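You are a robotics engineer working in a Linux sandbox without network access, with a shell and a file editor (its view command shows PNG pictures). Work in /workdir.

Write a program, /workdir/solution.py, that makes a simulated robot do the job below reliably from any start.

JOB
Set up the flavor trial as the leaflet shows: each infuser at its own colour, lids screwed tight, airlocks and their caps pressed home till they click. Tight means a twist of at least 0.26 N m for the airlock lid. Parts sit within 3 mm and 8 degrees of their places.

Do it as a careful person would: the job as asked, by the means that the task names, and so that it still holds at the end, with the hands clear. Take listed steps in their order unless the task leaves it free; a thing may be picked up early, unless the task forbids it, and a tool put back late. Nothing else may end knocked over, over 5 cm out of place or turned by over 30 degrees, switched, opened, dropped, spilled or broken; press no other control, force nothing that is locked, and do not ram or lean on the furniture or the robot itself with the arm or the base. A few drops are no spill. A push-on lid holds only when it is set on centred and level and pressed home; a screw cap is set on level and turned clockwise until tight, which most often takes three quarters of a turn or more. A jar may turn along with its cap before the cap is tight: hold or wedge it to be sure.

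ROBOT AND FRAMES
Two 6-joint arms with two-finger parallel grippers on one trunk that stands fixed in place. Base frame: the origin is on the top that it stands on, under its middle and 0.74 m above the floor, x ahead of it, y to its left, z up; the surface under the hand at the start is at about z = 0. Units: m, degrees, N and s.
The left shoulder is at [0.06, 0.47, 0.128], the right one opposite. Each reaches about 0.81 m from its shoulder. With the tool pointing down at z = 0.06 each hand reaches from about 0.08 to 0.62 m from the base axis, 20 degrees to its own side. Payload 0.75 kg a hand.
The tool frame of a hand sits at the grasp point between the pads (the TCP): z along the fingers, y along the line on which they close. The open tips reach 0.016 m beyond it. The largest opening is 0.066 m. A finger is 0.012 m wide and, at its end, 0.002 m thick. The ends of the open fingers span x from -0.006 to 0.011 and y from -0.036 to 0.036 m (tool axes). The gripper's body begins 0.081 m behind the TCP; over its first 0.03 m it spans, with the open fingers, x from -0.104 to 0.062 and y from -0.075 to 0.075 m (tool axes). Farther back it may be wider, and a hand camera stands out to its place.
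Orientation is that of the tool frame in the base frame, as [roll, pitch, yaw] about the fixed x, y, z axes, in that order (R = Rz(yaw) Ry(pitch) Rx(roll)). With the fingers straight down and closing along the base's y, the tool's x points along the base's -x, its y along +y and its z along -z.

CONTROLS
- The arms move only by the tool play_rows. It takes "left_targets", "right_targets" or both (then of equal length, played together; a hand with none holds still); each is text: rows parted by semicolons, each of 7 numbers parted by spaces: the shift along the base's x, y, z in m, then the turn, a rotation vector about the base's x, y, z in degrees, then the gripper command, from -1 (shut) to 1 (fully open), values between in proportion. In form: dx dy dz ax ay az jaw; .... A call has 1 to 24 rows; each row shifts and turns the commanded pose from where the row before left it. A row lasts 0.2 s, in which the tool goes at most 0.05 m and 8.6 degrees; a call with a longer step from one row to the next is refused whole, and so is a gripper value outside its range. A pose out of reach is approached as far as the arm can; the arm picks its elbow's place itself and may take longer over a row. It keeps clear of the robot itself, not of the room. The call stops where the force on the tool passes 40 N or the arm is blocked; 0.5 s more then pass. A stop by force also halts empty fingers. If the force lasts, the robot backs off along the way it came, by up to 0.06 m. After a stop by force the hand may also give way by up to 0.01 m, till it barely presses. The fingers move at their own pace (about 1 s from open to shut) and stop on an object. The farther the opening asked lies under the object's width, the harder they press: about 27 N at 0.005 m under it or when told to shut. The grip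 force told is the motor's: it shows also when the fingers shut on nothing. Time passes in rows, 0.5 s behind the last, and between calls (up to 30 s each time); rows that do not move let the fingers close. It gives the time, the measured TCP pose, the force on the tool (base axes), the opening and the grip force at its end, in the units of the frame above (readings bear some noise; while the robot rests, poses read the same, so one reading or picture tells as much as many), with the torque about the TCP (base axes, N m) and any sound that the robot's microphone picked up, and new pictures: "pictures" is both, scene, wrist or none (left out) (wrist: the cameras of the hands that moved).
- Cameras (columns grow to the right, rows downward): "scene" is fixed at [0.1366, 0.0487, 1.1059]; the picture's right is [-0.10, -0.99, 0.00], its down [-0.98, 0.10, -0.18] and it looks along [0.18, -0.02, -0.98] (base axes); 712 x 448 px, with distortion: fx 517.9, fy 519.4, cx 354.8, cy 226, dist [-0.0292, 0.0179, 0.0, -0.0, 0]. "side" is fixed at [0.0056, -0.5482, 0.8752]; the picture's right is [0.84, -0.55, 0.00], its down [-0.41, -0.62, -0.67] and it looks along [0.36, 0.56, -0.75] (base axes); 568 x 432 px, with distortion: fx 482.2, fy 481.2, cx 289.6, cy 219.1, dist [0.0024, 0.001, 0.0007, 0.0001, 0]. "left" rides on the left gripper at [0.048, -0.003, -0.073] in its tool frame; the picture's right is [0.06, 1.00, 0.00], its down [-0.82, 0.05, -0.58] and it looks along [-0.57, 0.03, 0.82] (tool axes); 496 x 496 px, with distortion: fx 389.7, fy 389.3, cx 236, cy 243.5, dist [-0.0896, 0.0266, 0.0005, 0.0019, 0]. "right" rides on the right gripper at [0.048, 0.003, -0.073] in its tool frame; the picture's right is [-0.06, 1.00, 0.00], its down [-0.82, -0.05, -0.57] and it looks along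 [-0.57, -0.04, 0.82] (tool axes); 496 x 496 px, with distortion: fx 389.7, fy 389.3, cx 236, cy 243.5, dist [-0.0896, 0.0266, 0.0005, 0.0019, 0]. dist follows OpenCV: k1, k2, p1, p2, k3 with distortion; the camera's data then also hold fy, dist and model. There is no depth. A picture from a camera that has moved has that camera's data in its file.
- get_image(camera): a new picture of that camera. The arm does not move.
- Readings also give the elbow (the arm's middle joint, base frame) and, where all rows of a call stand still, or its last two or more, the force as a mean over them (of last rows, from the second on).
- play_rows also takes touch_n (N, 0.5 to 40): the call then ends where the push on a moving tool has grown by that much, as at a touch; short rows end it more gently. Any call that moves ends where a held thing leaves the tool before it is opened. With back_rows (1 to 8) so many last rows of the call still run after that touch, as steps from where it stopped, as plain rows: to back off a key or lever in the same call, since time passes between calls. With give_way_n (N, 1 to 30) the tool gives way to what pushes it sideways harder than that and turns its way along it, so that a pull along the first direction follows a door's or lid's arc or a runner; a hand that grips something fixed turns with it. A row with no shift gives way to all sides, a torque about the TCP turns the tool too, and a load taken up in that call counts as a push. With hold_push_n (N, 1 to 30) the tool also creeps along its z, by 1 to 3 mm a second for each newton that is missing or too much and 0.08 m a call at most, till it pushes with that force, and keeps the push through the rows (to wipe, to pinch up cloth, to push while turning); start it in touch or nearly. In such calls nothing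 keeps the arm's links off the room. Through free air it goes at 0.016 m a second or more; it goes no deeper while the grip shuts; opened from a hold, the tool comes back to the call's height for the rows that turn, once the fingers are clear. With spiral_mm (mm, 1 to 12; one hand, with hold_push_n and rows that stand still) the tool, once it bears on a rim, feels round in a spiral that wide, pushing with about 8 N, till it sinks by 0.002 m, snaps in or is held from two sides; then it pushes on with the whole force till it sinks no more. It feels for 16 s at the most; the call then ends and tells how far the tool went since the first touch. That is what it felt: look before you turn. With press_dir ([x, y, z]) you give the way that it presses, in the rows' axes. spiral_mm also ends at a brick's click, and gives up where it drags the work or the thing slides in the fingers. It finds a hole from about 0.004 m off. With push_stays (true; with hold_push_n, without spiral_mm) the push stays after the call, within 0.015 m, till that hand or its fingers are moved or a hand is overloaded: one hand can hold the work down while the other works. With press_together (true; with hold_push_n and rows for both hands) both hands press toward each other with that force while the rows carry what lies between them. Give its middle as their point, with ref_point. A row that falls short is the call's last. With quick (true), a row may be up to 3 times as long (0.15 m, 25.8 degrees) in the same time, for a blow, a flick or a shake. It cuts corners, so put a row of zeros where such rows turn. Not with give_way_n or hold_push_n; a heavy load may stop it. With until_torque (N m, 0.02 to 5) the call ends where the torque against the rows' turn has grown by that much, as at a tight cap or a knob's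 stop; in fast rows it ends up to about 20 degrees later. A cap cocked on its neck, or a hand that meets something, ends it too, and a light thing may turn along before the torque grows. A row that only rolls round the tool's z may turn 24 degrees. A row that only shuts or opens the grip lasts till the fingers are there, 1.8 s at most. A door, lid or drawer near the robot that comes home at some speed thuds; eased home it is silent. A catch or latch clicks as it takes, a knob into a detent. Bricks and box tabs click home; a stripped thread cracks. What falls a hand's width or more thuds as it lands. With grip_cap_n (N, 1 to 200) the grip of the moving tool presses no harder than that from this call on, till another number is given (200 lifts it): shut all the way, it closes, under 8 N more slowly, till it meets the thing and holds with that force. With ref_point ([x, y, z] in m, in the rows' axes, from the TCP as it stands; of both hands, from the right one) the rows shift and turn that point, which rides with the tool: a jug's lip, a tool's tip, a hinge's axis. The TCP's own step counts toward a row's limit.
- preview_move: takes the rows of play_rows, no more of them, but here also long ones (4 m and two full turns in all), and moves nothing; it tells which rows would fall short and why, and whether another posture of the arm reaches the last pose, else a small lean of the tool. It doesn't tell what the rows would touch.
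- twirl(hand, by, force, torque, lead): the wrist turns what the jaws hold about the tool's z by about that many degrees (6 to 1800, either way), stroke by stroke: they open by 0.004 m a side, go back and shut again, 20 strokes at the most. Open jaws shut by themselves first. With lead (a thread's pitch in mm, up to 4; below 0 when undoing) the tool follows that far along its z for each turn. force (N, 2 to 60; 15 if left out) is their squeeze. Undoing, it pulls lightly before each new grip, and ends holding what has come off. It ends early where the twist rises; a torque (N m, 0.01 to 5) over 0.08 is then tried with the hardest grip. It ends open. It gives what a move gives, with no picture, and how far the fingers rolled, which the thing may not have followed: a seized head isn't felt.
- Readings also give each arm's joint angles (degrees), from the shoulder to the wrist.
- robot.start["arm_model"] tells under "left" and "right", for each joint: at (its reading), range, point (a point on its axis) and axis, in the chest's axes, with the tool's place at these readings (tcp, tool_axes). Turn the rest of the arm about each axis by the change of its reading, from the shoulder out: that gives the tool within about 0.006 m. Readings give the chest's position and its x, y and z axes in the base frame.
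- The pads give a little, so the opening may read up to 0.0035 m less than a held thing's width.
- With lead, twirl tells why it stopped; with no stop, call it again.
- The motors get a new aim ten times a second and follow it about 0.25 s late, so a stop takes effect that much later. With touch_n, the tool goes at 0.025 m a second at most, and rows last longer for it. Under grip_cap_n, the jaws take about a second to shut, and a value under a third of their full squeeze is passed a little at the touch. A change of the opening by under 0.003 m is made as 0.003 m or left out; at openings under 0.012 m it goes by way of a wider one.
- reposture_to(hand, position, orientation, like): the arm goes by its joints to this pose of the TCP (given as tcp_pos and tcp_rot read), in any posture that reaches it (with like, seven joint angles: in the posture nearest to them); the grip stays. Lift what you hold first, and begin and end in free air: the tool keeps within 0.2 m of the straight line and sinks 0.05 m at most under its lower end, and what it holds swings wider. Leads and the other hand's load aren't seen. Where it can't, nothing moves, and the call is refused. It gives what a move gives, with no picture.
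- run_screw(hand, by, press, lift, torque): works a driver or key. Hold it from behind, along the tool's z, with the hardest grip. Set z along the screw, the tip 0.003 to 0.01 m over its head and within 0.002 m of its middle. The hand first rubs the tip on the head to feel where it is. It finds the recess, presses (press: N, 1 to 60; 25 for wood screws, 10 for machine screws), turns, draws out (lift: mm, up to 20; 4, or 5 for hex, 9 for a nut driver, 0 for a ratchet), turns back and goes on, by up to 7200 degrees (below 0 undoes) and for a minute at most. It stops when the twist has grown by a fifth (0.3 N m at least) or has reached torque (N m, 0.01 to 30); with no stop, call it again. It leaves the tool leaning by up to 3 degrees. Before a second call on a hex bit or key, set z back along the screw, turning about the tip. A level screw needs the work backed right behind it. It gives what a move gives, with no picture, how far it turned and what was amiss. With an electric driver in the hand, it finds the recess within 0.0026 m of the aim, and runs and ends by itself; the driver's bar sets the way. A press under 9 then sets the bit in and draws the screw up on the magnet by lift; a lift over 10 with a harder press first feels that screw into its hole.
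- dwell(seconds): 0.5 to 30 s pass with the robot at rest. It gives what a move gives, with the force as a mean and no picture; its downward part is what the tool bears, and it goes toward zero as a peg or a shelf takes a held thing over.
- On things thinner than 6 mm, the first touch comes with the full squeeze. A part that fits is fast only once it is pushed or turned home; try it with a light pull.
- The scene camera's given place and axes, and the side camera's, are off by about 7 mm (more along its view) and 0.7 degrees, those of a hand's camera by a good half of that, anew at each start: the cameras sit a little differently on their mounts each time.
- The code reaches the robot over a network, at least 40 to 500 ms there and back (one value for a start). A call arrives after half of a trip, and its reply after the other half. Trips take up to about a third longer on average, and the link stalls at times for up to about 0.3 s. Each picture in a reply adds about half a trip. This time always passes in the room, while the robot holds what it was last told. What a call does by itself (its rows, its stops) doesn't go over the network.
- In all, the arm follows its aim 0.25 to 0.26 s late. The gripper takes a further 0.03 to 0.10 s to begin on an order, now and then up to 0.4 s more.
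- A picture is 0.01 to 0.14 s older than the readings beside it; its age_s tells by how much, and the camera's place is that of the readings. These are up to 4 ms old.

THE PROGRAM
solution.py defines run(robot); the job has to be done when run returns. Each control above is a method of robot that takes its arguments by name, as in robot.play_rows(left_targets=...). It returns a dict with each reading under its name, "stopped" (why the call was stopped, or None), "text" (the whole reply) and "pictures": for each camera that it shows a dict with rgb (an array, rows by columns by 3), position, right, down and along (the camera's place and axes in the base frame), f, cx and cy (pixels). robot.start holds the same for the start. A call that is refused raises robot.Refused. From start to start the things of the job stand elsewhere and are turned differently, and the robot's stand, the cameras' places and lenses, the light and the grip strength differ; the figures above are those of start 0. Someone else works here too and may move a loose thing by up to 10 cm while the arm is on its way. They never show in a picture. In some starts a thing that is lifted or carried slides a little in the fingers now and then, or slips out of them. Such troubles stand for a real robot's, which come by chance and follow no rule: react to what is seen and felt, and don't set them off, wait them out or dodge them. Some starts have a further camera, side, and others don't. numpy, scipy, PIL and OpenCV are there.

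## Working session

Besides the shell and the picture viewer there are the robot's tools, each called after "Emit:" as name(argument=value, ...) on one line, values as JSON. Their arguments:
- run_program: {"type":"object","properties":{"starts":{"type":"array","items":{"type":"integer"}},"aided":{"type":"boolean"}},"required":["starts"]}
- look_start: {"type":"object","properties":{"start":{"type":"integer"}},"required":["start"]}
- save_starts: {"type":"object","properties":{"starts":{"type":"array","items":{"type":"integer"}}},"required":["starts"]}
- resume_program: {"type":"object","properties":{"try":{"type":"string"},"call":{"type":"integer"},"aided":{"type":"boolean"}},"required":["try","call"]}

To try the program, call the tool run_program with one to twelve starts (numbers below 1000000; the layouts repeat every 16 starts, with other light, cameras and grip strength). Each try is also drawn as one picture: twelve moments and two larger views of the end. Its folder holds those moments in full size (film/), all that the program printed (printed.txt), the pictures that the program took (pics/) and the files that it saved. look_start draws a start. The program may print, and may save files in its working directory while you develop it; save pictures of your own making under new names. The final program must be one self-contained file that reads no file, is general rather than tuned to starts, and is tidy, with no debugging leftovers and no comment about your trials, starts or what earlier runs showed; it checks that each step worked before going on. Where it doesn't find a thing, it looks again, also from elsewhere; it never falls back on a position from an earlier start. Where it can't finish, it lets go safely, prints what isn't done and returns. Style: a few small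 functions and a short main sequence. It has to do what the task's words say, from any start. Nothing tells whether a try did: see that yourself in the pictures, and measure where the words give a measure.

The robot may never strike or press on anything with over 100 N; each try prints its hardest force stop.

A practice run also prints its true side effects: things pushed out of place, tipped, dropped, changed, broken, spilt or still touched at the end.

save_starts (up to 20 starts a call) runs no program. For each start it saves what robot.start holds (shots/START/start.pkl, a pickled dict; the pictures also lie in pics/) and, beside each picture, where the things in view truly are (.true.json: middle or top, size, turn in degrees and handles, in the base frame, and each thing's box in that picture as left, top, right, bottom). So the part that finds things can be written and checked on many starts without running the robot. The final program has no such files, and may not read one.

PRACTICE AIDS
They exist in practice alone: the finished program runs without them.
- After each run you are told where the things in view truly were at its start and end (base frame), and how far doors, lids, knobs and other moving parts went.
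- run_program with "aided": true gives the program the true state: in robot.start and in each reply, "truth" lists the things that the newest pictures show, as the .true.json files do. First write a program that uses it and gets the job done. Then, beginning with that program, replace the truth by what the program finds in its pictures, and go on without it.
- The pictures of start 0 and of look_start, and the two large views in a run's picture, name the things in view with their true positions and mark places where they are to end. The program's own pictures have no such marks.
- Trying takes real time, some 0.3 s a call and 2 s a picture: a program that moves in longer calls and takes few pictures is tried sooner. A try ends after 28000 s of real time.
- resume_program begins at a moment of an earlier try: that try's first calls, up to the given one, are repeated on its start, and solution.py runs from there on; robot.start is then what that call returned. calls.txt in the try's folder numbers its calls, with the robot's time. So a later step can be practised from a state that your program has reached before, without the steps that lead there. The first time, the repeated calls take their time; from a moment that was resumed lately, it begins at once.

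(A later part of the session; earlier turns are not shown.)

```bash
cd /workdir && cat src/33_bench.py && cat dev/lib.py && cat dev/pm2.py
```

```text
# ---------------------------------------------------------------- the bench

class Bench:
    """What is known of the table: the things of the job, and all else that the arms must keep clear of."""

    def __init__(self, robot):
        self.robot, self.arms = robot, [Arm(robot, "left"), Arm(robot, "right")]
        self.holder, self.rack, self.thermometer = Thing(HOLDER, "edges"), Thing(RACK, "brown"), Thing(THERMOMETER, "white")
        looks = {LID: ["white"] * 3, INFUSER: FLAVOURS, CAP: ["red"] * 3, BODY: ["white"] * 3, BELL: ["blue"] * 3, JAR: ["thin line"] * 3}
        self.parts = [Thing(kind, look) for kind in looks for look in looks[kind]] + [self.thermometer]
        self.camera_error, self.clutter, self.bare, self.tags, self.tried = np.eye(4), None, None, None, []

    def things(self):
        held = [arm.held for arm in self.arms]
        return [thing for thing in [self.holder, self.rack, *self.parts] if thing.pose is not None and thing not in held]

    def stack(self, slot):
        return [part for part in self.parts if part.slot == slot and slot is not None]

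    def place(self, kind, slot):
        return shift(*apply(self.holder.pose, [*SLOTS[slot], kind.seat]))

    def foresee(self, kind):
        """The bench as it will be when the parts of a kind are due."""
        later, earlier = copy(self), ORDER[:ORDER.index(kind)]
        later.parts = [part for part in self.parts if part.kind not in earlier]
        later.parts += [Thing(each, "", self.place(each, slot), slot) for each in earlier for slot in range(WELL)]
        return later

    def overview(self):
        """The picture of the fixed camera, with the arms out of the way."""
        for arm in self.arms:
            self.park(arm)
        view = View(self.robot.get_image(camera="scene")["pictures"]["scene"])
        view.pose = self.camera_error @ view.pose
        return view

    def survey(self):
        """Finds the holder, the rack and the loose parts with the fixed camera."""
        view = whole = self.overview()
        seen = from_above(view, 0)[1]
        for block in (self.holder, self.rack):
            if block.pose is None:
                block.pose = fit(view, block.kind.edges, spot(view, block)[1], spread(4, 4, 0.1, 0.01, 0.01, 2)).pose
            self.tags = self.tags or read_tags(view, block.pose)
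            view = view.without([block], 3)
        for part in self.parts:
            if part.kind in FOOTPRINTS:
                part.likeness, part.pose = spot(view, part)
                view = view.without([part], 2)
        self.bare = whole.without([part for part in self.parts if part.pose is not None])
        clutter = clutter_in(from_above(view, 0)[0], ~seen)
        inward, outward = (cv2.distanceTransform(np.uint8(area), cv2.DIST_L2, 5) for area in (clutter & seen, 1 - clutter))
        self.clutter = CELL * (inward - outward)

    def lookouts(self):
        """Pictures to search in, with what is known blanked out, each with an earlier one to compare it with, if there is one."""
        view = self.overview()
        yield view.without([part for part in self.things() if part in self.parts], 3), self.bare
        yield view.without(self.things(), 3), None
        for x, y in product((0.25, 0.45), (0, 0.27, -0.27)):
            yield self.glance(np.array([x, y, 0])).without(self.things(), 3), None

    def search(self, part):
        """Finds a part that has gone missing, whichever way up it is."""
        for view, before in self.lookouts():
            tried = [old.middle()[:2, 3] for old in self.tried if old.kind is part.kind]
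            doubt = (self.clutter >= 0) + sum(0.5 * (norm(TABLE[..., :2] - at) < 0.025) for at in tried)
            spots = [spot(view, part, fallen, before, doubt) for fallen in {part.kind not in FOOTPRINTS, True}]
            for likeness, pose in sorted(spots, key=lambda found: -found[0]):
                if likeness > 0.25:
                    self.tried.append(replace(part, pose=pose))
                    if self.inspect(part, pose, tumbled=before is not None):
                        return
        self.tried.clear()
        raise Mishap(f"the {part.kind.name} is not found")

    def check_holder(self):
        """Finds the holder anew if it has been moved."""
        holder, seated, view = self.holder, [part for part in self.parts if part.slot is not None], self.overview()
        fits = [refit(view.without(seated), HOLDER, holder.pose, reach) for reach in (3, 12)] + [refit(view, HOLDER, spot(view, holder)[1], 4)]
        found = max(fits, key=lambda f: f.match)
        if found.match > HOLDER.least and (apart(found.pose, holder.pose) > 0.003 or angle_between(found.pose, holder.pose) > DEG):
            moved = on_table(found.pose) @ inv(holder.pose)
            for thing in (holder, *seated):
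                thing.pose = moved @ thing.pose

    def solids(self, ignore=()):
        """The obstacles as upright boxes with round corners: from the base frame to theirs, then half sizes and corner radius."""
        solids = [(thing.middle(), *thing.kind.half, thing.kind.height / 2, thing.kind.radius) for thing in self.things() if thing not in ignore]
        solids += [(shift(-0.01), 0, 0, 1.0, 0.035), (shift(), 0.04, 0.04, 0.03, 0.005)]
        if self.thermometer.pose is None and not any(arm.held is self.thermometer for arm in self.arms):
            solids.append((self.rack.pose, *RACK.half, 0.135, 0))
        return inv([s[0] for s in solids]), np.array([s[1:] for s in solids])

    def room(self, balls, solids, floor=0.0):
        """The least distance from any of the balls to an obstacle or the floor. An overlap counts more the deeper under a top it is."""
        (points, radii), (frames, sizes) = balls, solids
        beyond = abs(apply(frames, points)) - sizes[:, None, :3]
        gaps = box_distance(box_distance(beyond[..., 0], beyond[..., 1]) - sizes[:, None, 3], beyond[..., 2]) - radii
        gaps *= 1 + (gaps < 0) * np.maximum(-beyond[..., 2], 0) / 0.03
        inward = cv2.remap(self.clutter, np.float32((points[None, :, 1::-1] - TABLE[0, 0, 1::-1]) / CELL), None, cv2.INTER_LINEAR,
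                           borderMode=cv2.BORDER_REPLICATE)[0]
        z = points[:, 2]
        clutter = np.max([-inward, (z - 0.05 - 2 * inward) / np.sqrt(5), z - 0.3], 0)
        return min(gaps.min(), (np.minimum(clutter, z - floor) - radii).min())

    def park(self, arm):
        if not arm.parked:
            outward = -arm.sign * np.pi / 4
            up = arm.climb(0.3, arm.forward(arm.aim))
            rest = shift(*arm.shoulder[:2]) @ spin(outward) @ shift(0.26, 0, 0.33) @ leaning(0)
            arm.play(up[1:] + arm.swing(arm.joints(rest), up[-1]))
            arm.anchor()
            arm.parked = True

    def travel(self, arm, goal):
        """Brings the tool to a pose: up, across at the lowest level that keeps clear, and down."""
        self.park(self.arms[arm is self.arms[0]])
        load = None if arm.held is None else apply(inv(arm.grasp), arm.held.kind.outline())
        solids, above, ways = self.solids(), shift(z=0.015) @ goal, []
        for level in np.arange(0.04, 0.35, 0.025):
            up, down = arm.climb(level, arm.forward(arm.aim)), arm.climb(level, above)[::-1]
            across = arm.swing(down[0], up[-1])
            room = min(self.room(arm.balls(arm.forward(q), arm.opening, load), solids) for q in [up[-1], *across])
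            ways.append((room - 0.02 * level, up[1:] + across + down[1:]))
            if room > 0.025:
                break
        arm.go(max(ways, key=lambda way: way[0])[1])
        arm.aim = arm.q
        arm.go(arm.line(goal))

    def glance(self, point, distance=0.33, along=UP):
        """A wide view of a point on the table, from the hand and the side that have it easiest, and best along a given line."""
        solids, options = self.solids(), []
        for arm, turn, farther in product(self.arms, DEG * np.array([0, -45, 45, -90, 90, 180]), (0, 0.07)):
            heading, far = bearing(point - arm.shoulder) + turn, distance + farther
            wanted = shift(*point[:2], 0.82 * far) @ spin(heading) @ shift(0.048 - 0.57 * far) @ leaning(0)
            pose = arm.raised(wanted, 0)
            cost = work_cost(self, arm, [pose], WIDEST, solids) + abs(turn) + 3 * abs(pose[:3, 1] @ along)
            options.append((cost + 50 * (apart(pose, wanted) + farther), arm, pose))
        _, arm, pose = min(options, key=lambda option: option[0])
        arm.opening = WIDEST
        self.travel(arm, pose)
        return arm.view()

    def find_thermometer(self):
        """It stands in one end of the rack, unless it has fallen."""
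        view = self.glance(self.rack.pose[:3, 3])
        self.refine(view, [self.rack])
        found = max((fit(view, THERMOMETER.edges, shift(*apply(self.rack.pose, [x, 0, 0.003])), spread(3, 3, 1.5, 1, 1, 0.1))
                     for x in (-0.0895, 0.0895)), key=lambda f: f.match)
        self.thermometer.pose = found.pose if found.match > 0.7 * THERMOMETER.least else None

    def refine(self, view, things):
        """Betters the poses of things that happen to be in plain sight."""
        for thing in things:
            if view.lay(thing.kind.edges((inv(thing.pose) @ view.pose)[:3, 3]), thing.pose)[2].mean() > 0.4:
                found = refit(view, thing.kind, thing.pose, 4, draws=1500)
                if found.match > thing.kind.least + 0.15 and found.seen > 0.4:
                    thing.pose = found.pose

    def inspect(self, part, pose, tumbled=False):
        """Finds out from above which way a part lies: if it has tumbled, also on or against other things. Tells whether it is there."""
        kind, part.pose = part.kind, pose
        at = shift(*part.middle()[:2, 3]) @ spin(bearing(pose[:3, 2]))
        view = self.glance(at[:3, 3], 0.12 + 1.2 * max(kind.height, 2 * kind.radius), pose[:3, 2] * (kind.height < 2 * kind.radius))
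        clear = view.without([other for other in self.parts if other is not part and other.pose is not None], 1)
        for tilts, fitter, reach in [(kind.tilts, refit, 10)] + [(range(0, 181, 30), fit_tipped, 12)] * tumbled:
            fits = [(shape, fitter(clear, shape, guess, reach)) for shape, guess in ways_to_lie(kind, at, tilts)]
            shape, best = max(fits, key=lambda pair: pair[1].evidence(kind.least))
            if (found := refit(view, shape, best.pose, 2)).match >= shape.least:
                break
        return self.accept(view, part, found, shape.least)

    def examine(self, view, part, reach, either_way=False):
        """Measures a loose part from close by. Tells whether it is there. A jar on its side shows only faint edges."""
        shape = replace(JAR, least=0.25) if part.kind is JAR and askew(part.pose) else CLOSE_UP.get(part.kind, part.kind)
        found = refit(view, shape, part.pose, reach)
        if found.match < shape.least:
            nearer = [other for other in self.things() if other in self.parts and view.distance_to(other) < view.distance_to(part)]
            view = view.without(nearer, 5)
            found = refit(view, shape, part.pose, reach)
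        if found.match < shape.least and (tipped := fit_tipped(view, shape, part.pose)).match > shape.least + 0.1:
            found = tipped
        if either_way and not shape.glass:
            other = refit(view, shape, shape.turned_over(found.pose), reach)
            found = other if other.evidence(0.7 * shape.least) > 1.1 * abs(found.evidence(0.7 * shape.least)) else found
        return self.accept(view, part, found, shape.least)

    def accept(self, view, part, found, least):
        """Takes a fit as the part's pose if it is good enough, and measures the neighbours too."""
        if found.match < least or found.seen < 0.4:
            part.slot = part.pose = None
            return False
        part.pose = found.pose
        loose = [thing for thing in self.things() if thing not in (part, self.holder) and thing.slot is None]
        self.refine(view.without([part]), [thing for thing in loose if apart(thing.middle(), part.middle()) < 0.09 + thing.kind.half[0]])
        return True


def box_distance(a, b):
    return np.hypot(np.maximum(a, 0), np.maximum(b, 0)) + np.minimum(np.maximum(a, b), 0)


def refit(view, kind, pose, reach, draws=4000):
    """Fits a thing that rests on something, within about reach mm of a pose."""
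    if kind in (HOLDER, RACK):
        sigma = spread(reach, reach, 1.5, 0.1, 0.1, reach / 4)
    else:
        sigma = spread(reach, reach, 2, 0.3, 0.3, 0.01) if abs(pose[2, 2]) > 0.9 else spread(2, reach, reach, reach, 3, 0.01)
    return fit(view, kind.edges, pose, sigma, UP * kind.height / 2, draws)


def fit_tipped(view, kind, pose, reach=4):
    """Fits a part that may be raised or propped up on one side."""
    return fit(view, kind.edges, shift(z=reach * MM) @ pose, spread(reach, reach, reach, 10, 10, 0.01), UP * kind.height / 2)


def ways_to_lie(kind, at, tilts):
    """The poses of a part at a place, at these tilts and all turns, each with the shape to look for."""
    for tilt in tilts:
        shape = FALLEN_JAR if kind is JAR and tilt % 180 else replace(kind, least=max(kind.least, 0.36))
        yield from ((shape, resting(kind, at @ spin(turn * DEG), tilt)) for turn in range(0, 360, 30 if tilt % 180 else 360))


import glob,pickle,json,sys
exec(''.join(open(f).read() for f in sorted(glob.glob('/workdir/src/*.py'))))
np.set_printoptions(suppress=True, precision=1, linewidth=220)
def load_fits(run):
    d=sorted(glob.glob(f'/workdir/runs/{run}*'))[0]; F=pickle.load(open(d+'/fits.pkl','rb'))
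    for f in F: f['dir']=d
    return F
def view_of(f):
    p=pickle.load(open('%s/ov/%04d.pic'%(f['dir'],f['n']),'rb')); p['rgb']=cv2.imdecode(p['rgb'],1)
    v=View(p,f['cam']); v.open=cv2.imdecode(f['open'],0); return v
def draw(v,edges_for,pose,col=(0,255,0),im=None):
    im=v.rgb[...,::-1].copy() if im is None else im
    uv,_,seen=v.lay(edges_for((inv(pose)@v.pose)[:3,3]),pose)
    for p,s in zip(uv,seen):
        if abs(p).max()<5000: cv2.circle(im,(int(round(p[0])),int(round(p[1]))),1,col if s else (128,128,128),-1)
    return im
class _R: pass
def bench_at(run, call):
    d=sorted(glob.glob(f'/workdir/runs/{run}*'))[0]; st=pickle.load(open(f'{d}/st/{call}.pkl','rb'))
    r=_R(); r.start=pickle.load(open('/workdir/shots/0/start.pkl','rb')); b=Bench(r)
    for a,x in zip(b.arms,st['arms']): vars(a).update(x,robot=r)
    vars(b).update(st['bench'],robot=r); b.clutter=b.clutter.astype(np.float32)
    for t,x in zip([b.holder,b.rack,*b.parts],st['things']): vars(t).update(x)
    return b
def pic_of(run,n):
    d=sorted(glob.glob(f'/workdir/runs/{run}*'))[0]; p=pickle.load(open('%s/ov/%04d.pic'%(d,n),'rb')); p['rgb']=cv2.imdecode(p['rgb'],1); return p
def load_drops(run='039'):
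    D=[]
    for f in sorted(glob.glob(f'/workdir/runs/{run}_start*/drops.pkl')):
        for d in pickle.load(open(f,'rb')): d['s']=int(f.split('start')[1].split('/')[0]); D.append(d)
    return D
def kept(p):
    v=View(dict(p,rgb=cv2.imdecode(p['rgb'],1)),p['cam']); v.open=cv2.imdecode(p['open'],0); return v
KINDS={k.name:k for k in (HOLDER,RACK,*ORDER)}
sys.path.insert(0,'/workdir')
from mont import mont
def crop(im,c,r): c=np.array(c).astype(int)+400; return cv2.copyMakeBorder(im,400,400,400,400,0)[c[1]-r:c[1]+r,c[0]-r:c[0]+r].copy()
import sys, cv2, numpy as np, glob
run, names, cols, size = sys.argv[1], sys.argv[2].split(','), int(sys.argv[3]), int(sys.argv[4])
ims=[]
for n in names:
    f=glob.glob('runs/%s/pics/%03d_*.png'%(run,int(n)))[0]; im=cv2.imread(f)
    if im.shape[0]==im.shape[1]: im=im[::-1,::-1]
    h,w=im.shape[:2]; k=size/max(h,w); im=cv2.resize(im,None,fx=k,fy=k,interpolation=cv2.INTER_AREA)
    o=np.zeros((size,size,3),np.uint8); o[:im.shape[0],:im.shape[1]]=im
    cv2.putText(o,f.split('/')[-1][:-4],(3,14),0,.5,(0,255,255),1); ims.append(o)
while len(ims)%cols: ims.append(0*ims[0])
cv2.imwrite('v/a.png',np.vstack([np.hstack(ims[i:i+cols]) for i in range(0,len(ims),cols)]))
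```

```bash
cd /workdir && python3 -c "
import cv2,numpy as np
a=cv2.imread('runs/068_start328/pics/008_scene.png');print(a.shape)
b=cv2.resize(a,None,fx=2,fy=2,interpolation=cv2.INTER_CUBIC)
cv2.imwrite('v/a.png',b)
"; ls runs/068_start328/pics/*.png | wc -l; cat src/90_main.py
```

```text
(448, 712, 3)
190
# ---------------------------------------------------------------- the job

def prepare(bench):
    """Learns where the things and the hands are."""
    bench.survey()
    calibrate(bench)
    bench.rack.pose = None
    bench.survey()


def locate(bench, part):
    """Has a closer look at a part where the fixed camera leaves a doubt."""
    if part.kind is THERMOMETER:
        bench.find_thermometer()
    elif part.pose is not None and (part.kind is BODY or part.likeness < 0.55):
        bench.inspect(part, part.pose)
    if part.pose is None:
        bench.search(part)


def clear_away(bench, part):
    """Moves a part aside if it would be hard to get at once the stacks have grown beside it."""
    if part.pose is None:
        bench.search(part)
    later = plan(bench.foresee(part.kind), part, 1).cost
    if later > 12 and later > (move := plan(bench, part, None)).cost + 1:
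        carry(bench, move)


def advance(bench, kind):
    """Does the next thing that is left to do for the parts of a kind."""
    parts = [part for part in bench.parts if part.kind is kind and not part.done]
    for part in parts:
        if part.slot is not None:
            return carry(bench, plan(bench, part, part.slot)) if askew(part.pose) else FASTENINGS[kind](bench, part)
        if part.pose is None:
            locate(bench, part)
    if parts:
        carry(bench, next_move(bench, kind))


def free_hands(bench):
    """Puts down what the hands hold after a mishap, and draws them back. The thermometer hardly stands, so its hole is tried first."""
    for arm in bench.arms:
        part = arm.held
        if part and part.slot is None and holding(arm):
            if part.kind is THERMOMETER and part.stops < 2:
                part.stops += 1
                put_in(bench, arm, WELL)
            else:
                set_down(bench, arm)
        elif part:
            if part.slot is None:
                part.pose = None
            let_go(arm)
        elif not arm.parked:
            arm.relax()
            arm.play(arm.line(arm.pose @ shift(z=-0.03)))


def persist(step, bench, *details):
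    """Does a step, again and again till it works. Gives up when too much has gone wrong."""
    for attempt in range(8):
        try:
            if attempt:
                free_hands(bench)
                bench.check_holder()
            return step(bench, *details)
        except (Mishap, bench.robot.Refused) as mishap:
            print("Trying again:", mishap)
    raise Mishap("too much went wrong")


def run(robot):
    bench = Bench(robot)
    try:
        persist(prepare, bench)
        for part in bench.parts[::-1]:
            persist(locate, bench, part)
        for part in bench.parts:
            if part.kind in (LID, BODY, BELL, CAP):
                persist(clear_away, bench, part)
        for kind in ORDER:
            while not all(part.done for part in bench.parts if part.kind is kind):
                persist(advance, bench, kind)
        print("The flavor trial is set up.")
    except Mishap:
        with suppress(Mishap):
            persist(free_hands, bench)
        print("Not done:", ", ".join(part.kind.name for part in bench.parts if not part.done))
    for arm in bench.arms:
        bench.park(arm)
```

View /workdir/v/a.png

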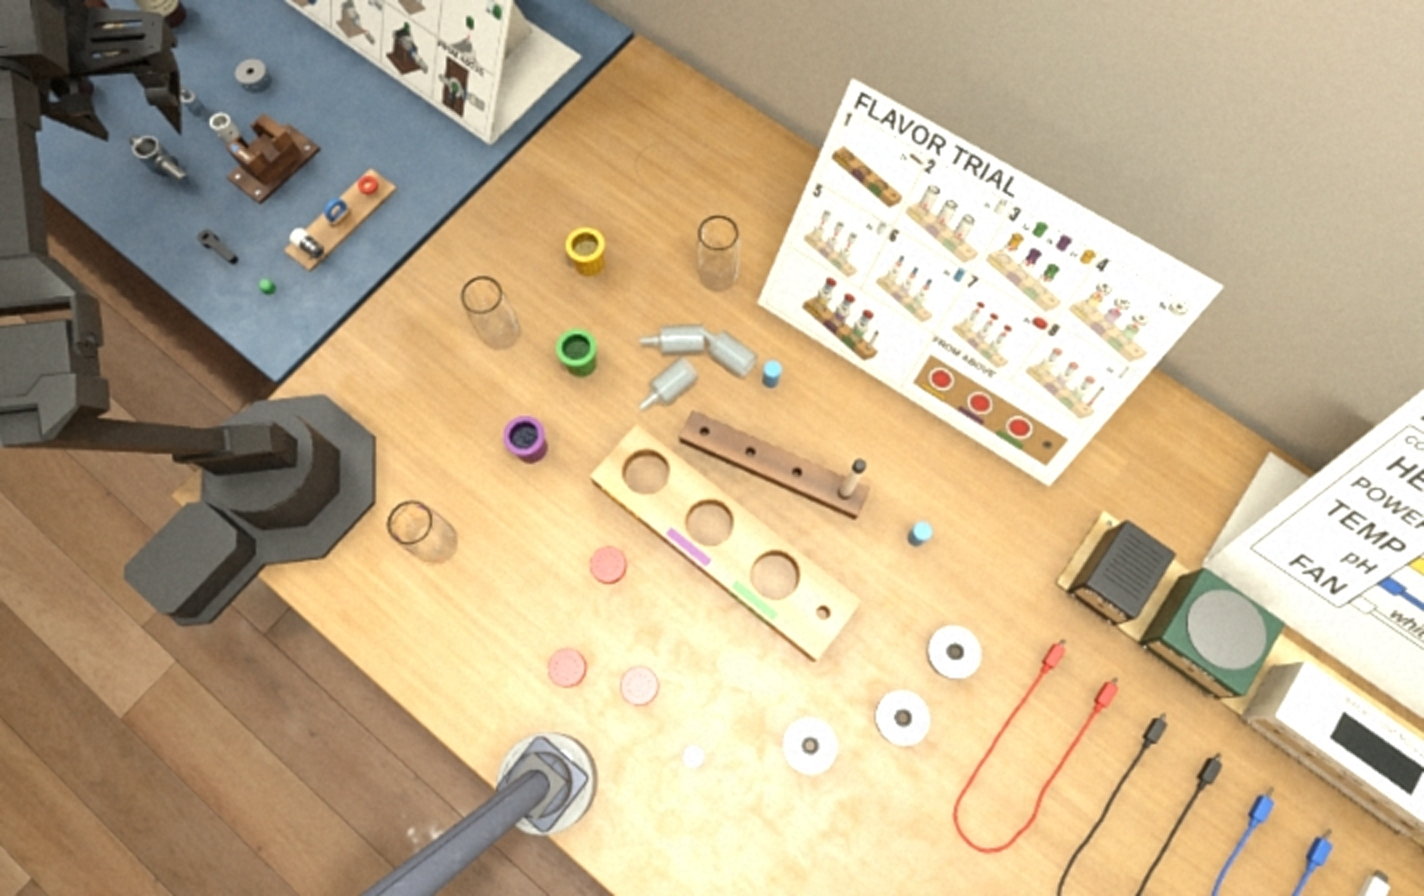

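```bash
cd /workdir && cat runs/068_start328/pics/008_scene.json; echo; cat shots/328/pics/000_scene.true.json | head -c 1500; echo; cat src/20_sight.py; cat src/35_calib.py; cat src/17_parts.py
```

```text
{"position": [0.1511, -0.1075, 0.9969], "right": [0.6124, -0.7906, 0.0], "down": [-0.7494, -0.5805, -0.3185], "along": [0.2518, 0.1951, -0.9479], "f": 438.3, "cx": 354.8, "cy": 226.0, "fy": 439.5, "dist": [-0.0292, 0.0179, 0.0, -0.0, 0], "model": "radial", "age_s": 0.052}
{"time_s": 0.0, "things": [{"name": "jar holder", "centre": [0.32, 0.016, 0.017], "size": [0.33, 0.084, 0.034], "yaw": -91.0, "tilt": 0, "foot_top_z": [0.0, 0.034], "box": [295, 212, 431, 319]}, {"name": "trial jar", "centre": [0.36, 0.405, 0.048], "size": [0.053, 0.053, 0.095], "yaw": -80.0, "tilt": 0, "foot_top_z": [0.0, 0.095], "box": [231, 138, 253, 174]}, {"name": "ginger infuser", "centre": [0.504, 0.379, 0.024], "size": [0.048, 0.046, 0.047], "yaw": -116.0, "tilt": 0, "foot_top_z": [0.0, 0.047], "box": [283, 114, 302, 138]}, {"name": "airlock bell", "centre": [0.115, -0.104, 0.019], "size": [0.021, 0.021, 0.037], "yaw": 174.0, "tilt": 0, "foot_top_z": [0.0, 0.037], "box": [342, 373, 352, 384]}, {"name": "trial jar", "centre": [0.596, 0.24, 0.048], "size": [0.053, 0.053, 0.095], "yaw": -110.0, "tilt": 0, "foot_top_z": [0.0, 0.095], "box": [348, 108, 370, 145]}, {"name": "berry infuser", "centre": [0.269, 0.269, 0.024], "size": [0.048, 0.046, 0.047], "yaw": 80.0, "tilt": 0, "foot_top_z": [0.0, 0.047], "box": [252, 208, 274, 232]}, {"name": "airlock bell", "centre": [0.465, -0.158, 0.019], "size": [0.021, 0.021, 0.037], "yaw": 108.0, "tilt": 0, "foot_top_z": [0.0, 0.037], "box": [454, 261, 466, 274]}, {"name": "trial jar", "centre": [0.113, 0.28, 0.048], "size": [0.053, 0.053, 0.095], "yaw": -108.0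, "tilt": 0, "foot_top_z": [0.0, 0.095], "box": [193, 251, 229, 282]}, {"name": "mint infuser", "centre": [0.391, 0.295, 0.024], "size": [0.048, 0.046, 0.047], "yaw": 65.0, "til
# ---------------------------------------------------------------- pictures

class View:
    """A picture together with the pose of its camera."""

    def __init__(self, picture, pose=None):
        self.rgb, self.picture = picture["rgb"], picture
        axes = Rotation.from_matrix(np.array([picture[k] for k in ("right", "down", "along")]).T).as_rotvec()
        self.pose = motion(np.r_[picture["position"], axes]) if pose is None else pose
        self.open = np.pad(np.ones(np.subtract(self.rgb.shape[:2], 8), np.uint8), 4)
        self.tone = cv2.GaussianBlur(np.log(self.rgb.astype(np.float32) + 40), (0, 0), 1.0)
        gx, gy = (cv2.Sobel(self.tone, -1, k, 1 - k) / 8 for k in (1, 0))
        xx, xy, yy = (gx * gx).sum(2), (gx * gy).sum(2), (gy * gy).sum(2)
        self.faint = max(2.5 * np.sqrt(np.median(xx + yy)), 0.01)
        level = self.faint**2 + 0.5 * (xx + yy + cv2.dilate(xx + yy, np.ones((3, 3))))
        self.grain, self.blurred = np.dstack([(xx - yy) / level, 2 * xy / level]).astype(np.float32), {}

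    def project(self, points, pose=np.eye(4)):
        p, (k1, k2, p1, p2, k3) = self.picture, self.picture["dist"]
        c = apply((inv(self.pose) @ pose).astype(np.float32), np.asarray(points, np.float32))
        x, y = (c[..., k] / np.maximum(c[..., 2], 1e-3) for k in (0, 1))
        r = np.minimum(x * x + y * y, 1.5)
        gain = 1 + r * (k1 + r * (k2 + r * k3))
        return np.stack([p["f"] * (x * gain + 2 * p1 * x * y + p2 * (r + 2 * x * x)) + p["cx"],
                         p["fy"] * (y * gain + 2 * p2 * x * y + p1 * (r + 2 * y * y)) + p["cy"]], -1)

    def without(self, things, margin=9):
        """The same picture, with these things marked as hiding what lies behind them."""
        view = copy(self)
        view.open = self.open.copy()
        for thing in things:
            view.hide(thing.kind.outline(), thing.pose, margin)
        return view

    def distance_to(self, thing):
        return norm((thing.middle() - self.pose)[:3, 3])

    def hide(self, points, pose, margin=9):
        if apply(inv(self.pose) @ pose, points)[:, 2].min() < 0.01:
            return
        hull = cv2.convexHull(self.project(points, pose).clip(-3000, 3000).astype(np.int32))
        cv2.fillConvexPoly(self.open, hull, 0)
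        cv2.polylines(self.open, [hull], True, 0, margin)

    def lay(self, edges, pose):
        """Where edges fall in the picture, their normals there, and which of them are in open sight."""
        uv = self.project(edges[:, :3], pose)
        along = unit(self.project(edges[:, :3] + MM * edges[:, 3:], pose) - uv)
        return uv, along[:, ::-1] * [1, -1], sample(self.open, uv[None])[0] > 0

    def nearest_edge(self, uv, normal, reach):
        """How far along each normal the next edge in the picture lies, and how clear it is (0 to 1)."""
        steps = np.arange(-reach - 1, reach + 1.1, 0.5)
        profile = sample(self.tone, uv[:, None] + normal[:, None] * steps[:, None])
        slope, steps = norm(profile[:, 2:] - profile[:, :-2]), steps[2:-2]
        before, here, after = slope[:, :-2], slope[:, 1:-1], slope[:, 2:]
        clear = here**2 / (here**2 + self.faint**2) * (here >= np.maximum(before, after))
        at = np.arange(len(uv)), (clear * np.exp(-(steps / reach)**2)).argmax(1)
        fine = 0.25 * (after - before)[at] / np.maximum((2 * here - before - after)[at], 1e-6)
        return steps[at[1]] + fine.clip(-0.5, 0.5), clear[at]

    def agreement(self, uv, normal, blur):
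        """How well the picture's edges run along those at uv."""
        if blur not in self.blurred:
            self.blurred[blur] = cv2.GaussianBlur(self.grain, (0, 0), blur) * np.float32(max(1, blur / 1.2))
        double = np.c_[normal[:, 0]**2 - normal[:, 1]**2, 2 * normal[:, 0] * normal[:, 1]].astype(np.float32)
        return np.einsum("knc,nc->kn", sample(self.blurred[blur], uv), double) * sample(self.open, uv)


def sample(image, uv):
    return cv2.remap(image, uv.astype(np.float32), None, cv2.INTER_LINEAR)


@dataclass
class Fit:
    pose: np.ndarray
    match: float
    seen: float
    points: int
    information: np.ndarray
    pivot: np.ndarray

    def evidence(self, chance):
        """How much speaks for the fit beyond a match by chance: a fair measure between shapes with many edges and with few."""
        return (self.match - chance) * self.points


def fit(view, edges_for, pose, sigma, pivot=np.zeros(3), draws=4000):
    """Moves a shape, within about sigma of its pose, till its edges lie on those of the picture."""
    def placed(x):
        return pose @ motion(x * sigma, pivot)

    def laid(x):
        edges = edges_for((inv(placed(x)) @ view.pose)[:3, 3])
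        return edges[:, :3], *view.lay(edges, placed(x))

    rng, x = np.random.default_rng(0), np.zeros(6)
    points, uv, normal, seen = laid(x)
    pixels = np.median(norm(view.project(points, placed(np.eye(6))) - uv), 1) + 1e-6
    cloud = np.vstack([x, rng.uniform(-2.5, 2.5, (draws, 6))])
    for blur in np.geomspace(np.clip(np.sort(pixels)[-2] / 8, 1.5, 5), 1.0, 5) if draws else ():
        score = view.agreement(view.project(points, placed(cloud)), normal, blur).mean(1) - 0.004 * (cloud**2).sum(1)
        best = cloud[np.argsort(-score)[:30]]
        cloud = np.vstack([best, np.repeat(best, 30, 0) + rng.normal(size=(900, 6)) * np.minimum(blur / pixels, 0.6)])
        x = best[0]
        points, uv, normal, seen = laid(x)
    for reach in (5, 4, 3, 2, 2):
        off, clear = view.nearest_edge(uv, normal, reach)
        slopes = ((view.project(points, placed(x + 0.05 * np.eye(6))) - uv) * normal).sum(2).T / 0.05
        step = np.zeros(6)
        for _ in range(4):
            weight = 0.5 * seen * clear / (1 + (3 * (off - slopes @ step) / reach)**2)
            information = slopes.T @ (slopes * weight[:, None])
            step = np.linalg.solve(information + np.eye(6), slopes.T @ (weight * off) - x)
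        x = x + step
        points, uv, normal, seen = laid(x)
    match = view.agreement(uv[None], normal, 0.6).sum() / max(seen.sum(), 12)
    return Fit(placed(x), match, seen.mean(), seen.sum(), information / np.outer(sigma, sigma), shift(*-pivot))


# ---------------------------------------------------------------- calibration

# From the holder: ahead, toward the arm's own side, up; then heading and tilt in degrees.
CALIBRATION_VIEWS = [(-0.08, 0.3, 0.22, 50, 0), (-0.03, 0.17, 0.2, 85, 0), (-0.12, 0.1, 0.2, 0, 0), (-0.08, 0.05, 0.17, 50, 15),
                     (-0.02, 0.08, 0.2, 120, -5), (-0.13, 0, 0.17, 10, 10), (-0.2, 0.25, 0.2, 70, 0)]
OFFSET_SPREAD, MOUNT_SPREAD = DEG * np.array([1.2, 0.7, 0.6, 3.0, 1.3, 2.2]), spread(4.5, 4.5, 4.5, 0.35, 0.35, 0.35)


@dataclass
class Sighting:
    """Where the camera of an arm was seen to be: against the holder at joint readings q, or (q None) against the fingers."""
    arm: Arm
    q: np.ndarray
    camera: np.ndarray
    weight: np.ndarray


def sighting(arm, q, view, found, doubt):
    camera = inv(found.pose) @ view.pose
    steps = np.array([twist_of(found.pivot @ camera @ motion(e) @ inv(found.pivot @ camera)) for e in 1e-5 * np.eye(6)]).T / 1e-5
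    covariance = inv(steps.T @ found.information @ steps + np.eye(6)) + np.diag(doubt**2)
    return Sighting(arm, q, camera, np.linalg.cholesky(inv(covariance)).T)


def solve_calibration(arms, mounts, holder, sightings):
    """Sets the offsets and mounts of the arms that explain the sightings best, and gives the holder's pose."""
    def unpack(x):
        for arm, mount, (offset, seat) in zip(arms, mounts, x[3:].reshape(2, 2, 6)):
            arm.offset, arm.mount = offset * OFFSET_SPREAD, mount @ motion(seat * MOUNT_SPREAD)
        return holder @ shift(0.015 * x[0], 0.015 * x[1]) @ spin(2 * DEG * x[2])

    def misfit(x):
        to_holder, rows = inv(unpack(x)), [x]
        for s in sightings:
            camera = s.arm.mount if s.q is None else to_holder @ s.arm.forward(s.q + s.arm.offset) @ s.arm.mount
            error = s.weight @ twist_of(inv(s.camera) @ camera)
            rows.append(error / (1 + error @ error / 25)**0.3)
        return np.concatenate(rows)

    return unpack(least_squares(misfit, np.zeros(27), max_nfev=20).x)


def calibrate(bench):
    """Shows each hand's camera its own fingers and the holder from many sides, to learn where the hand truly is."""
    arms, mounts, guess, sightings = bench.arms, [arm.mount for arm in bench.arms], bench.holder.pose, []

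    def learn(arm, q, view, found, doubt):
        if found.match > 0.35 and found.seen > 0.3:
            sightings.append(sighting(arm, q, view, found, doubt))
            bench.holder.pose = solve_calibration(arms, mounts, guess, sightings)
            for each in arms:
                each.read(each.reply)
                each.aim = each.q

    for arm in arms:
        for k, (x, y, z, heading, tilt) in enumerate(CALIBRATION_VIEWS):
            bench.travel(arm, shift(guess[0, 3] + x, guess[1, 3] - arm.sign * y, z) @ leaning(arm.sign * heading * DEG, tilt * DEG))
            view = arm.view()
            if k == 0:
                bare = View(view.picture, arm.mount)
                learn(arm, None, bare, fit(bare, finger_edges, np.eye(4), MOUNT_SPREAD, arm.mount[:3, 3]), spread(0.3, 0.3, 0.5, 0.2, 0.2, 0.2))
                view = arm.view(view.picture)
            sigma = spread(7, 7, 5, 2.5, 2.5, 2.5) if sum(s.arm is arm for s in sightings) < 3 else spread(5, 5, 4, 1.2, 1.2, 1.2)
            found = fit(view, HOLDER.edges, bench.holder.pose, sigma, (inv(bench.holder.pose) @ arm.pose @ shift(z=-0.15))[:3, 3])
            learn(arm, arm.q - arm.offset, view, found, spread(0.7, 0.7, 0.7, 0.12, 0.12, 0.12))
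        if sum(s.arm is arm for s in sightings) < 4:
            raise Mishap(f"the {arm.name} hand's camera does not find the holder")
    bench.camera_error = shift(*(bench.holder.pose - guess)[:2, 3])


# ---------------------------------------------------------------- the things of the job

@dataclass(frozen=True)
class Block:
    """The holder or the rack."""
    name: str
    half: tuple
    height: float
    holes: tuple           # radius, height, x, y
    tags: tuple = ()       # x from, x to, y from, y to
    radius: float = 0.0
    least: float = 0.3

    def edges(self, eye=None):
        x, y = self.half
        return np.vstack([rectangle(-x, x, -y, y, self.height, 0.01), *(ring(*hole) for hole in self.holes),
                          *(rectangle(*tag, self.height) for tag in self.tags)])

    def outline(self):
        x, y = self.half
        return np.array(list(product((-x, x), (-y, y), (0, self.height))))


@dataclass(frozen=True)
class Kind:
    """A kind of round part."""
    name: str
    walls: tuple           # cylinders: radius, from, to
    rings: tuple           # round edges: radius, height
    hold: float            # the height at which the pads take it,
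    depth: float           # and how far beyond the TCP that lies
    entry: float           # the height of its foot over the table when it meets its place,
    inside: float          # when it is surely in,
    release: float         # when it is let go,
    seat: float            # and when it is home
    tilts: tuple           # the ways in which it may come to rest: degrees from upright
    least: float = 0.4     # the poorest match of edges that counts as seeing it
    glass: bool = False
    stem: float = 0.0      # the length of a thin end under it
    half: tuple = (0.0, 0.0)

    @property
    def radius(self):
        return max(wall[0] for wall in self.walls)

    @property
    def height(self):
        return max(edge[1] for edge in self.rings)

    def edges(self, eye):
        return turned_edges(self.walls, self.rings, eye, self.glass)

    def turned_over(self, pose):
        return pose @ shift(z=self.stem + self.height) @ pitch(np.pi)

    def outline(self):
        rings = [*self.rings, *((r, z) for r, *ends in self.walls for z in ends)]
        return np.vstack([ring(*r)[::3, :3] for r in rings])


SLOTS = [(-0.1184, 0.0042), (-0.0231, 0.0042), (0.0722, 0.0042), (0.1393, 0.0042)]
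WELL = 3
HOLDER = Block("holder", (0.165, 0.042), 0.034, tuple((0.027 if k < WELL else 0.0073, 0.0324, *xy) for k, xy in enumerate(SLOTS)),
               tuple((x - 0.0301, x + 0.0301, -0.0416, -0.0278) for x, _ in SLOTS[:WELL]))
RACK = Block("rack", (0.1145, 0.0185), 0.022, ())

JAR = Kind("jar", ((0.0263, 0.008, 0.075),), ((0.0212, 0.0955), (0.0241, 0.0955), (0.0243, 0.005)),
           hold=0.068, depth=0.005, entry=0.034, inside=0.02, release=0.008, seat=0.008, tilts=(0, 90), least=0.3, glass=True)
INFUSER = Kind("infuser", ((0.0195, 0, 0.044), (0.0239, 0.044, 0.047)), ((0.0195, 0), (0.0239, 0.044), (0.0239, 0.047), (0.0172, 0.047)),
               hold=0.0455, depth=0.001, entry=0.1035, inside=0.086, release=0.078, seat=0.0595, tilts=(0, 86, 180))
LID = Kind("lid", ((0.0282, 0, 0.0172), (0.0098, 0.0172, 0.022)),
           ((0.0282, 0), (0.0249, 0), (0.0282, 0.0172), (0.0098, 0.0172), (0.0098, 0.022), (0.0066, 0.022)),
           hold=0.0095, depth=0.0085, entry=0.1065, inside=0.1043, release=0.098, seat=0.092, tilts=(0, 90, 180))
BODY = Kind("airlock body", ((0.0175, 0.025, 0.078), (0.0036, 0.001, 0.015)), ((0.0175, 0.025), (0.0175, 0.078)),
            hold=0.056, depth=0.007, entry=0.114, inside=0.106, release=0.1, seat=0.097, tilts=(90, 55, 120, 180), least=0.37, stem=0.025)
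BELL = Kind("airlock bell", ((0.0103, 0, 0.0375),), ((0.0103, 0), (0.0068, 0), (0.0103, 0.0375)),
            hold=0.028, depth=0.0105, entry=0.175, inside=0.167, release=0.16, seat=0.135, tilts=(0, 90, 180))
CAP = Kind("airlock cap", ((0.021, 0, 0.0113),), ((0.0213, 0), (0.019, 0), (0.0207, 0.0113)),
           hold=0.0065, depth=0.0105, entry=0.175, inside=0.173, release=0.168, seat=0.167, tilts=(0, 90, 180))
THERMOMETER = Kind("thermometer", ((0.007, 0.002, 0.126),), ((0.007, 0.002), (0.007, 0.028), (0.007, 0.118), (0.007, 0.126), (0.005, 0.128)),
                   hold=0.08, depth=0.011, entry=0.034, inside=0.02, release=0.008, seat=0.008, tilts=(0, 90), least=0.35)
# From close by a body is clear as glass, so other edges tell where it is: on the table its collar, in the fingers its tube,
# in a stack the lid under it.
CUP = replace(BODY, walls=((0.018, 0.025, 0.078),), rings=((0.018, 0.078), (0.0166, 0.078)), least=0.14, glass=True)
CLOSE_UP = {BODY: replace(BODY, walls=(*CUP.walls, (0.0048, 0.002, 0.015), (0.0074, 0.019, 0.023)),
                          rings=(*CUP.rings, (0.0178, 0.025), (0.0075, 0.0163)), least=0.28)}
IN_HAND = {BODY: replace(CUP, walls=(*CUP.walls, (0.0166, 0.027, 0.078), (0.005, 0.03, 0.072), (0.0038, 0.001, 0.013)),
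                         rings=(*CUP.rings, (0.0172, 0.025), (0.005, 0.072), (0.0034, 0.072)), least=0.25)}
IN_STACK = {BODY: replace(CUP, rings=(*CUP.rings, (0.0282, 0.013), (0.0098, 0.018)), least=0.22)}
# The ends of a jar look alike end on. From the side, its neck and its thick foot tell them apart.
FALLEN_JAR = replace(JAR, walls=((0.0264, 0.002, 0.075), (0.0222, 0.015, 0.07), (0.0244, 0.08, 0.095)),
                     rings=((0.0235, 0), (0.0262, 0.005), (0.0237, 0.0955)))
ORDER = (JAR, INFUSER, LID, BODY, BELL, CAP, THERMOMETER)
GOES_ON = {INFUSER: JAR, LID: INFUSER, BODY: LID, BELL: BODY, CAP: BODY}
FLAVOURS = ("yellow", "purple", "green")


@dataclass(eq=False)
class Thing:
    kind: Kind
    look: str
    pose: np.ndarray = None
    slot: int = None
    done: bool = False
    likeness: float = 0.0    # how much it looked like itself from afar
    stops: int = 0           # how often its way to the holder has been broken off

    def middle(self):
        return self.pose @ shift(z=self.kind.height / 2)


def resting(kind, pose, tilt):
    """A part with its middle over a pose on the table, and its top tipped toward x by tilt degrees."""
    pose = pose @ pitch(tilt * DEG) @ shift(z=-kind.height / 2)
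    return shift(z=-apply(pose, kind.outline())[:, 2].min()) @ pose
```

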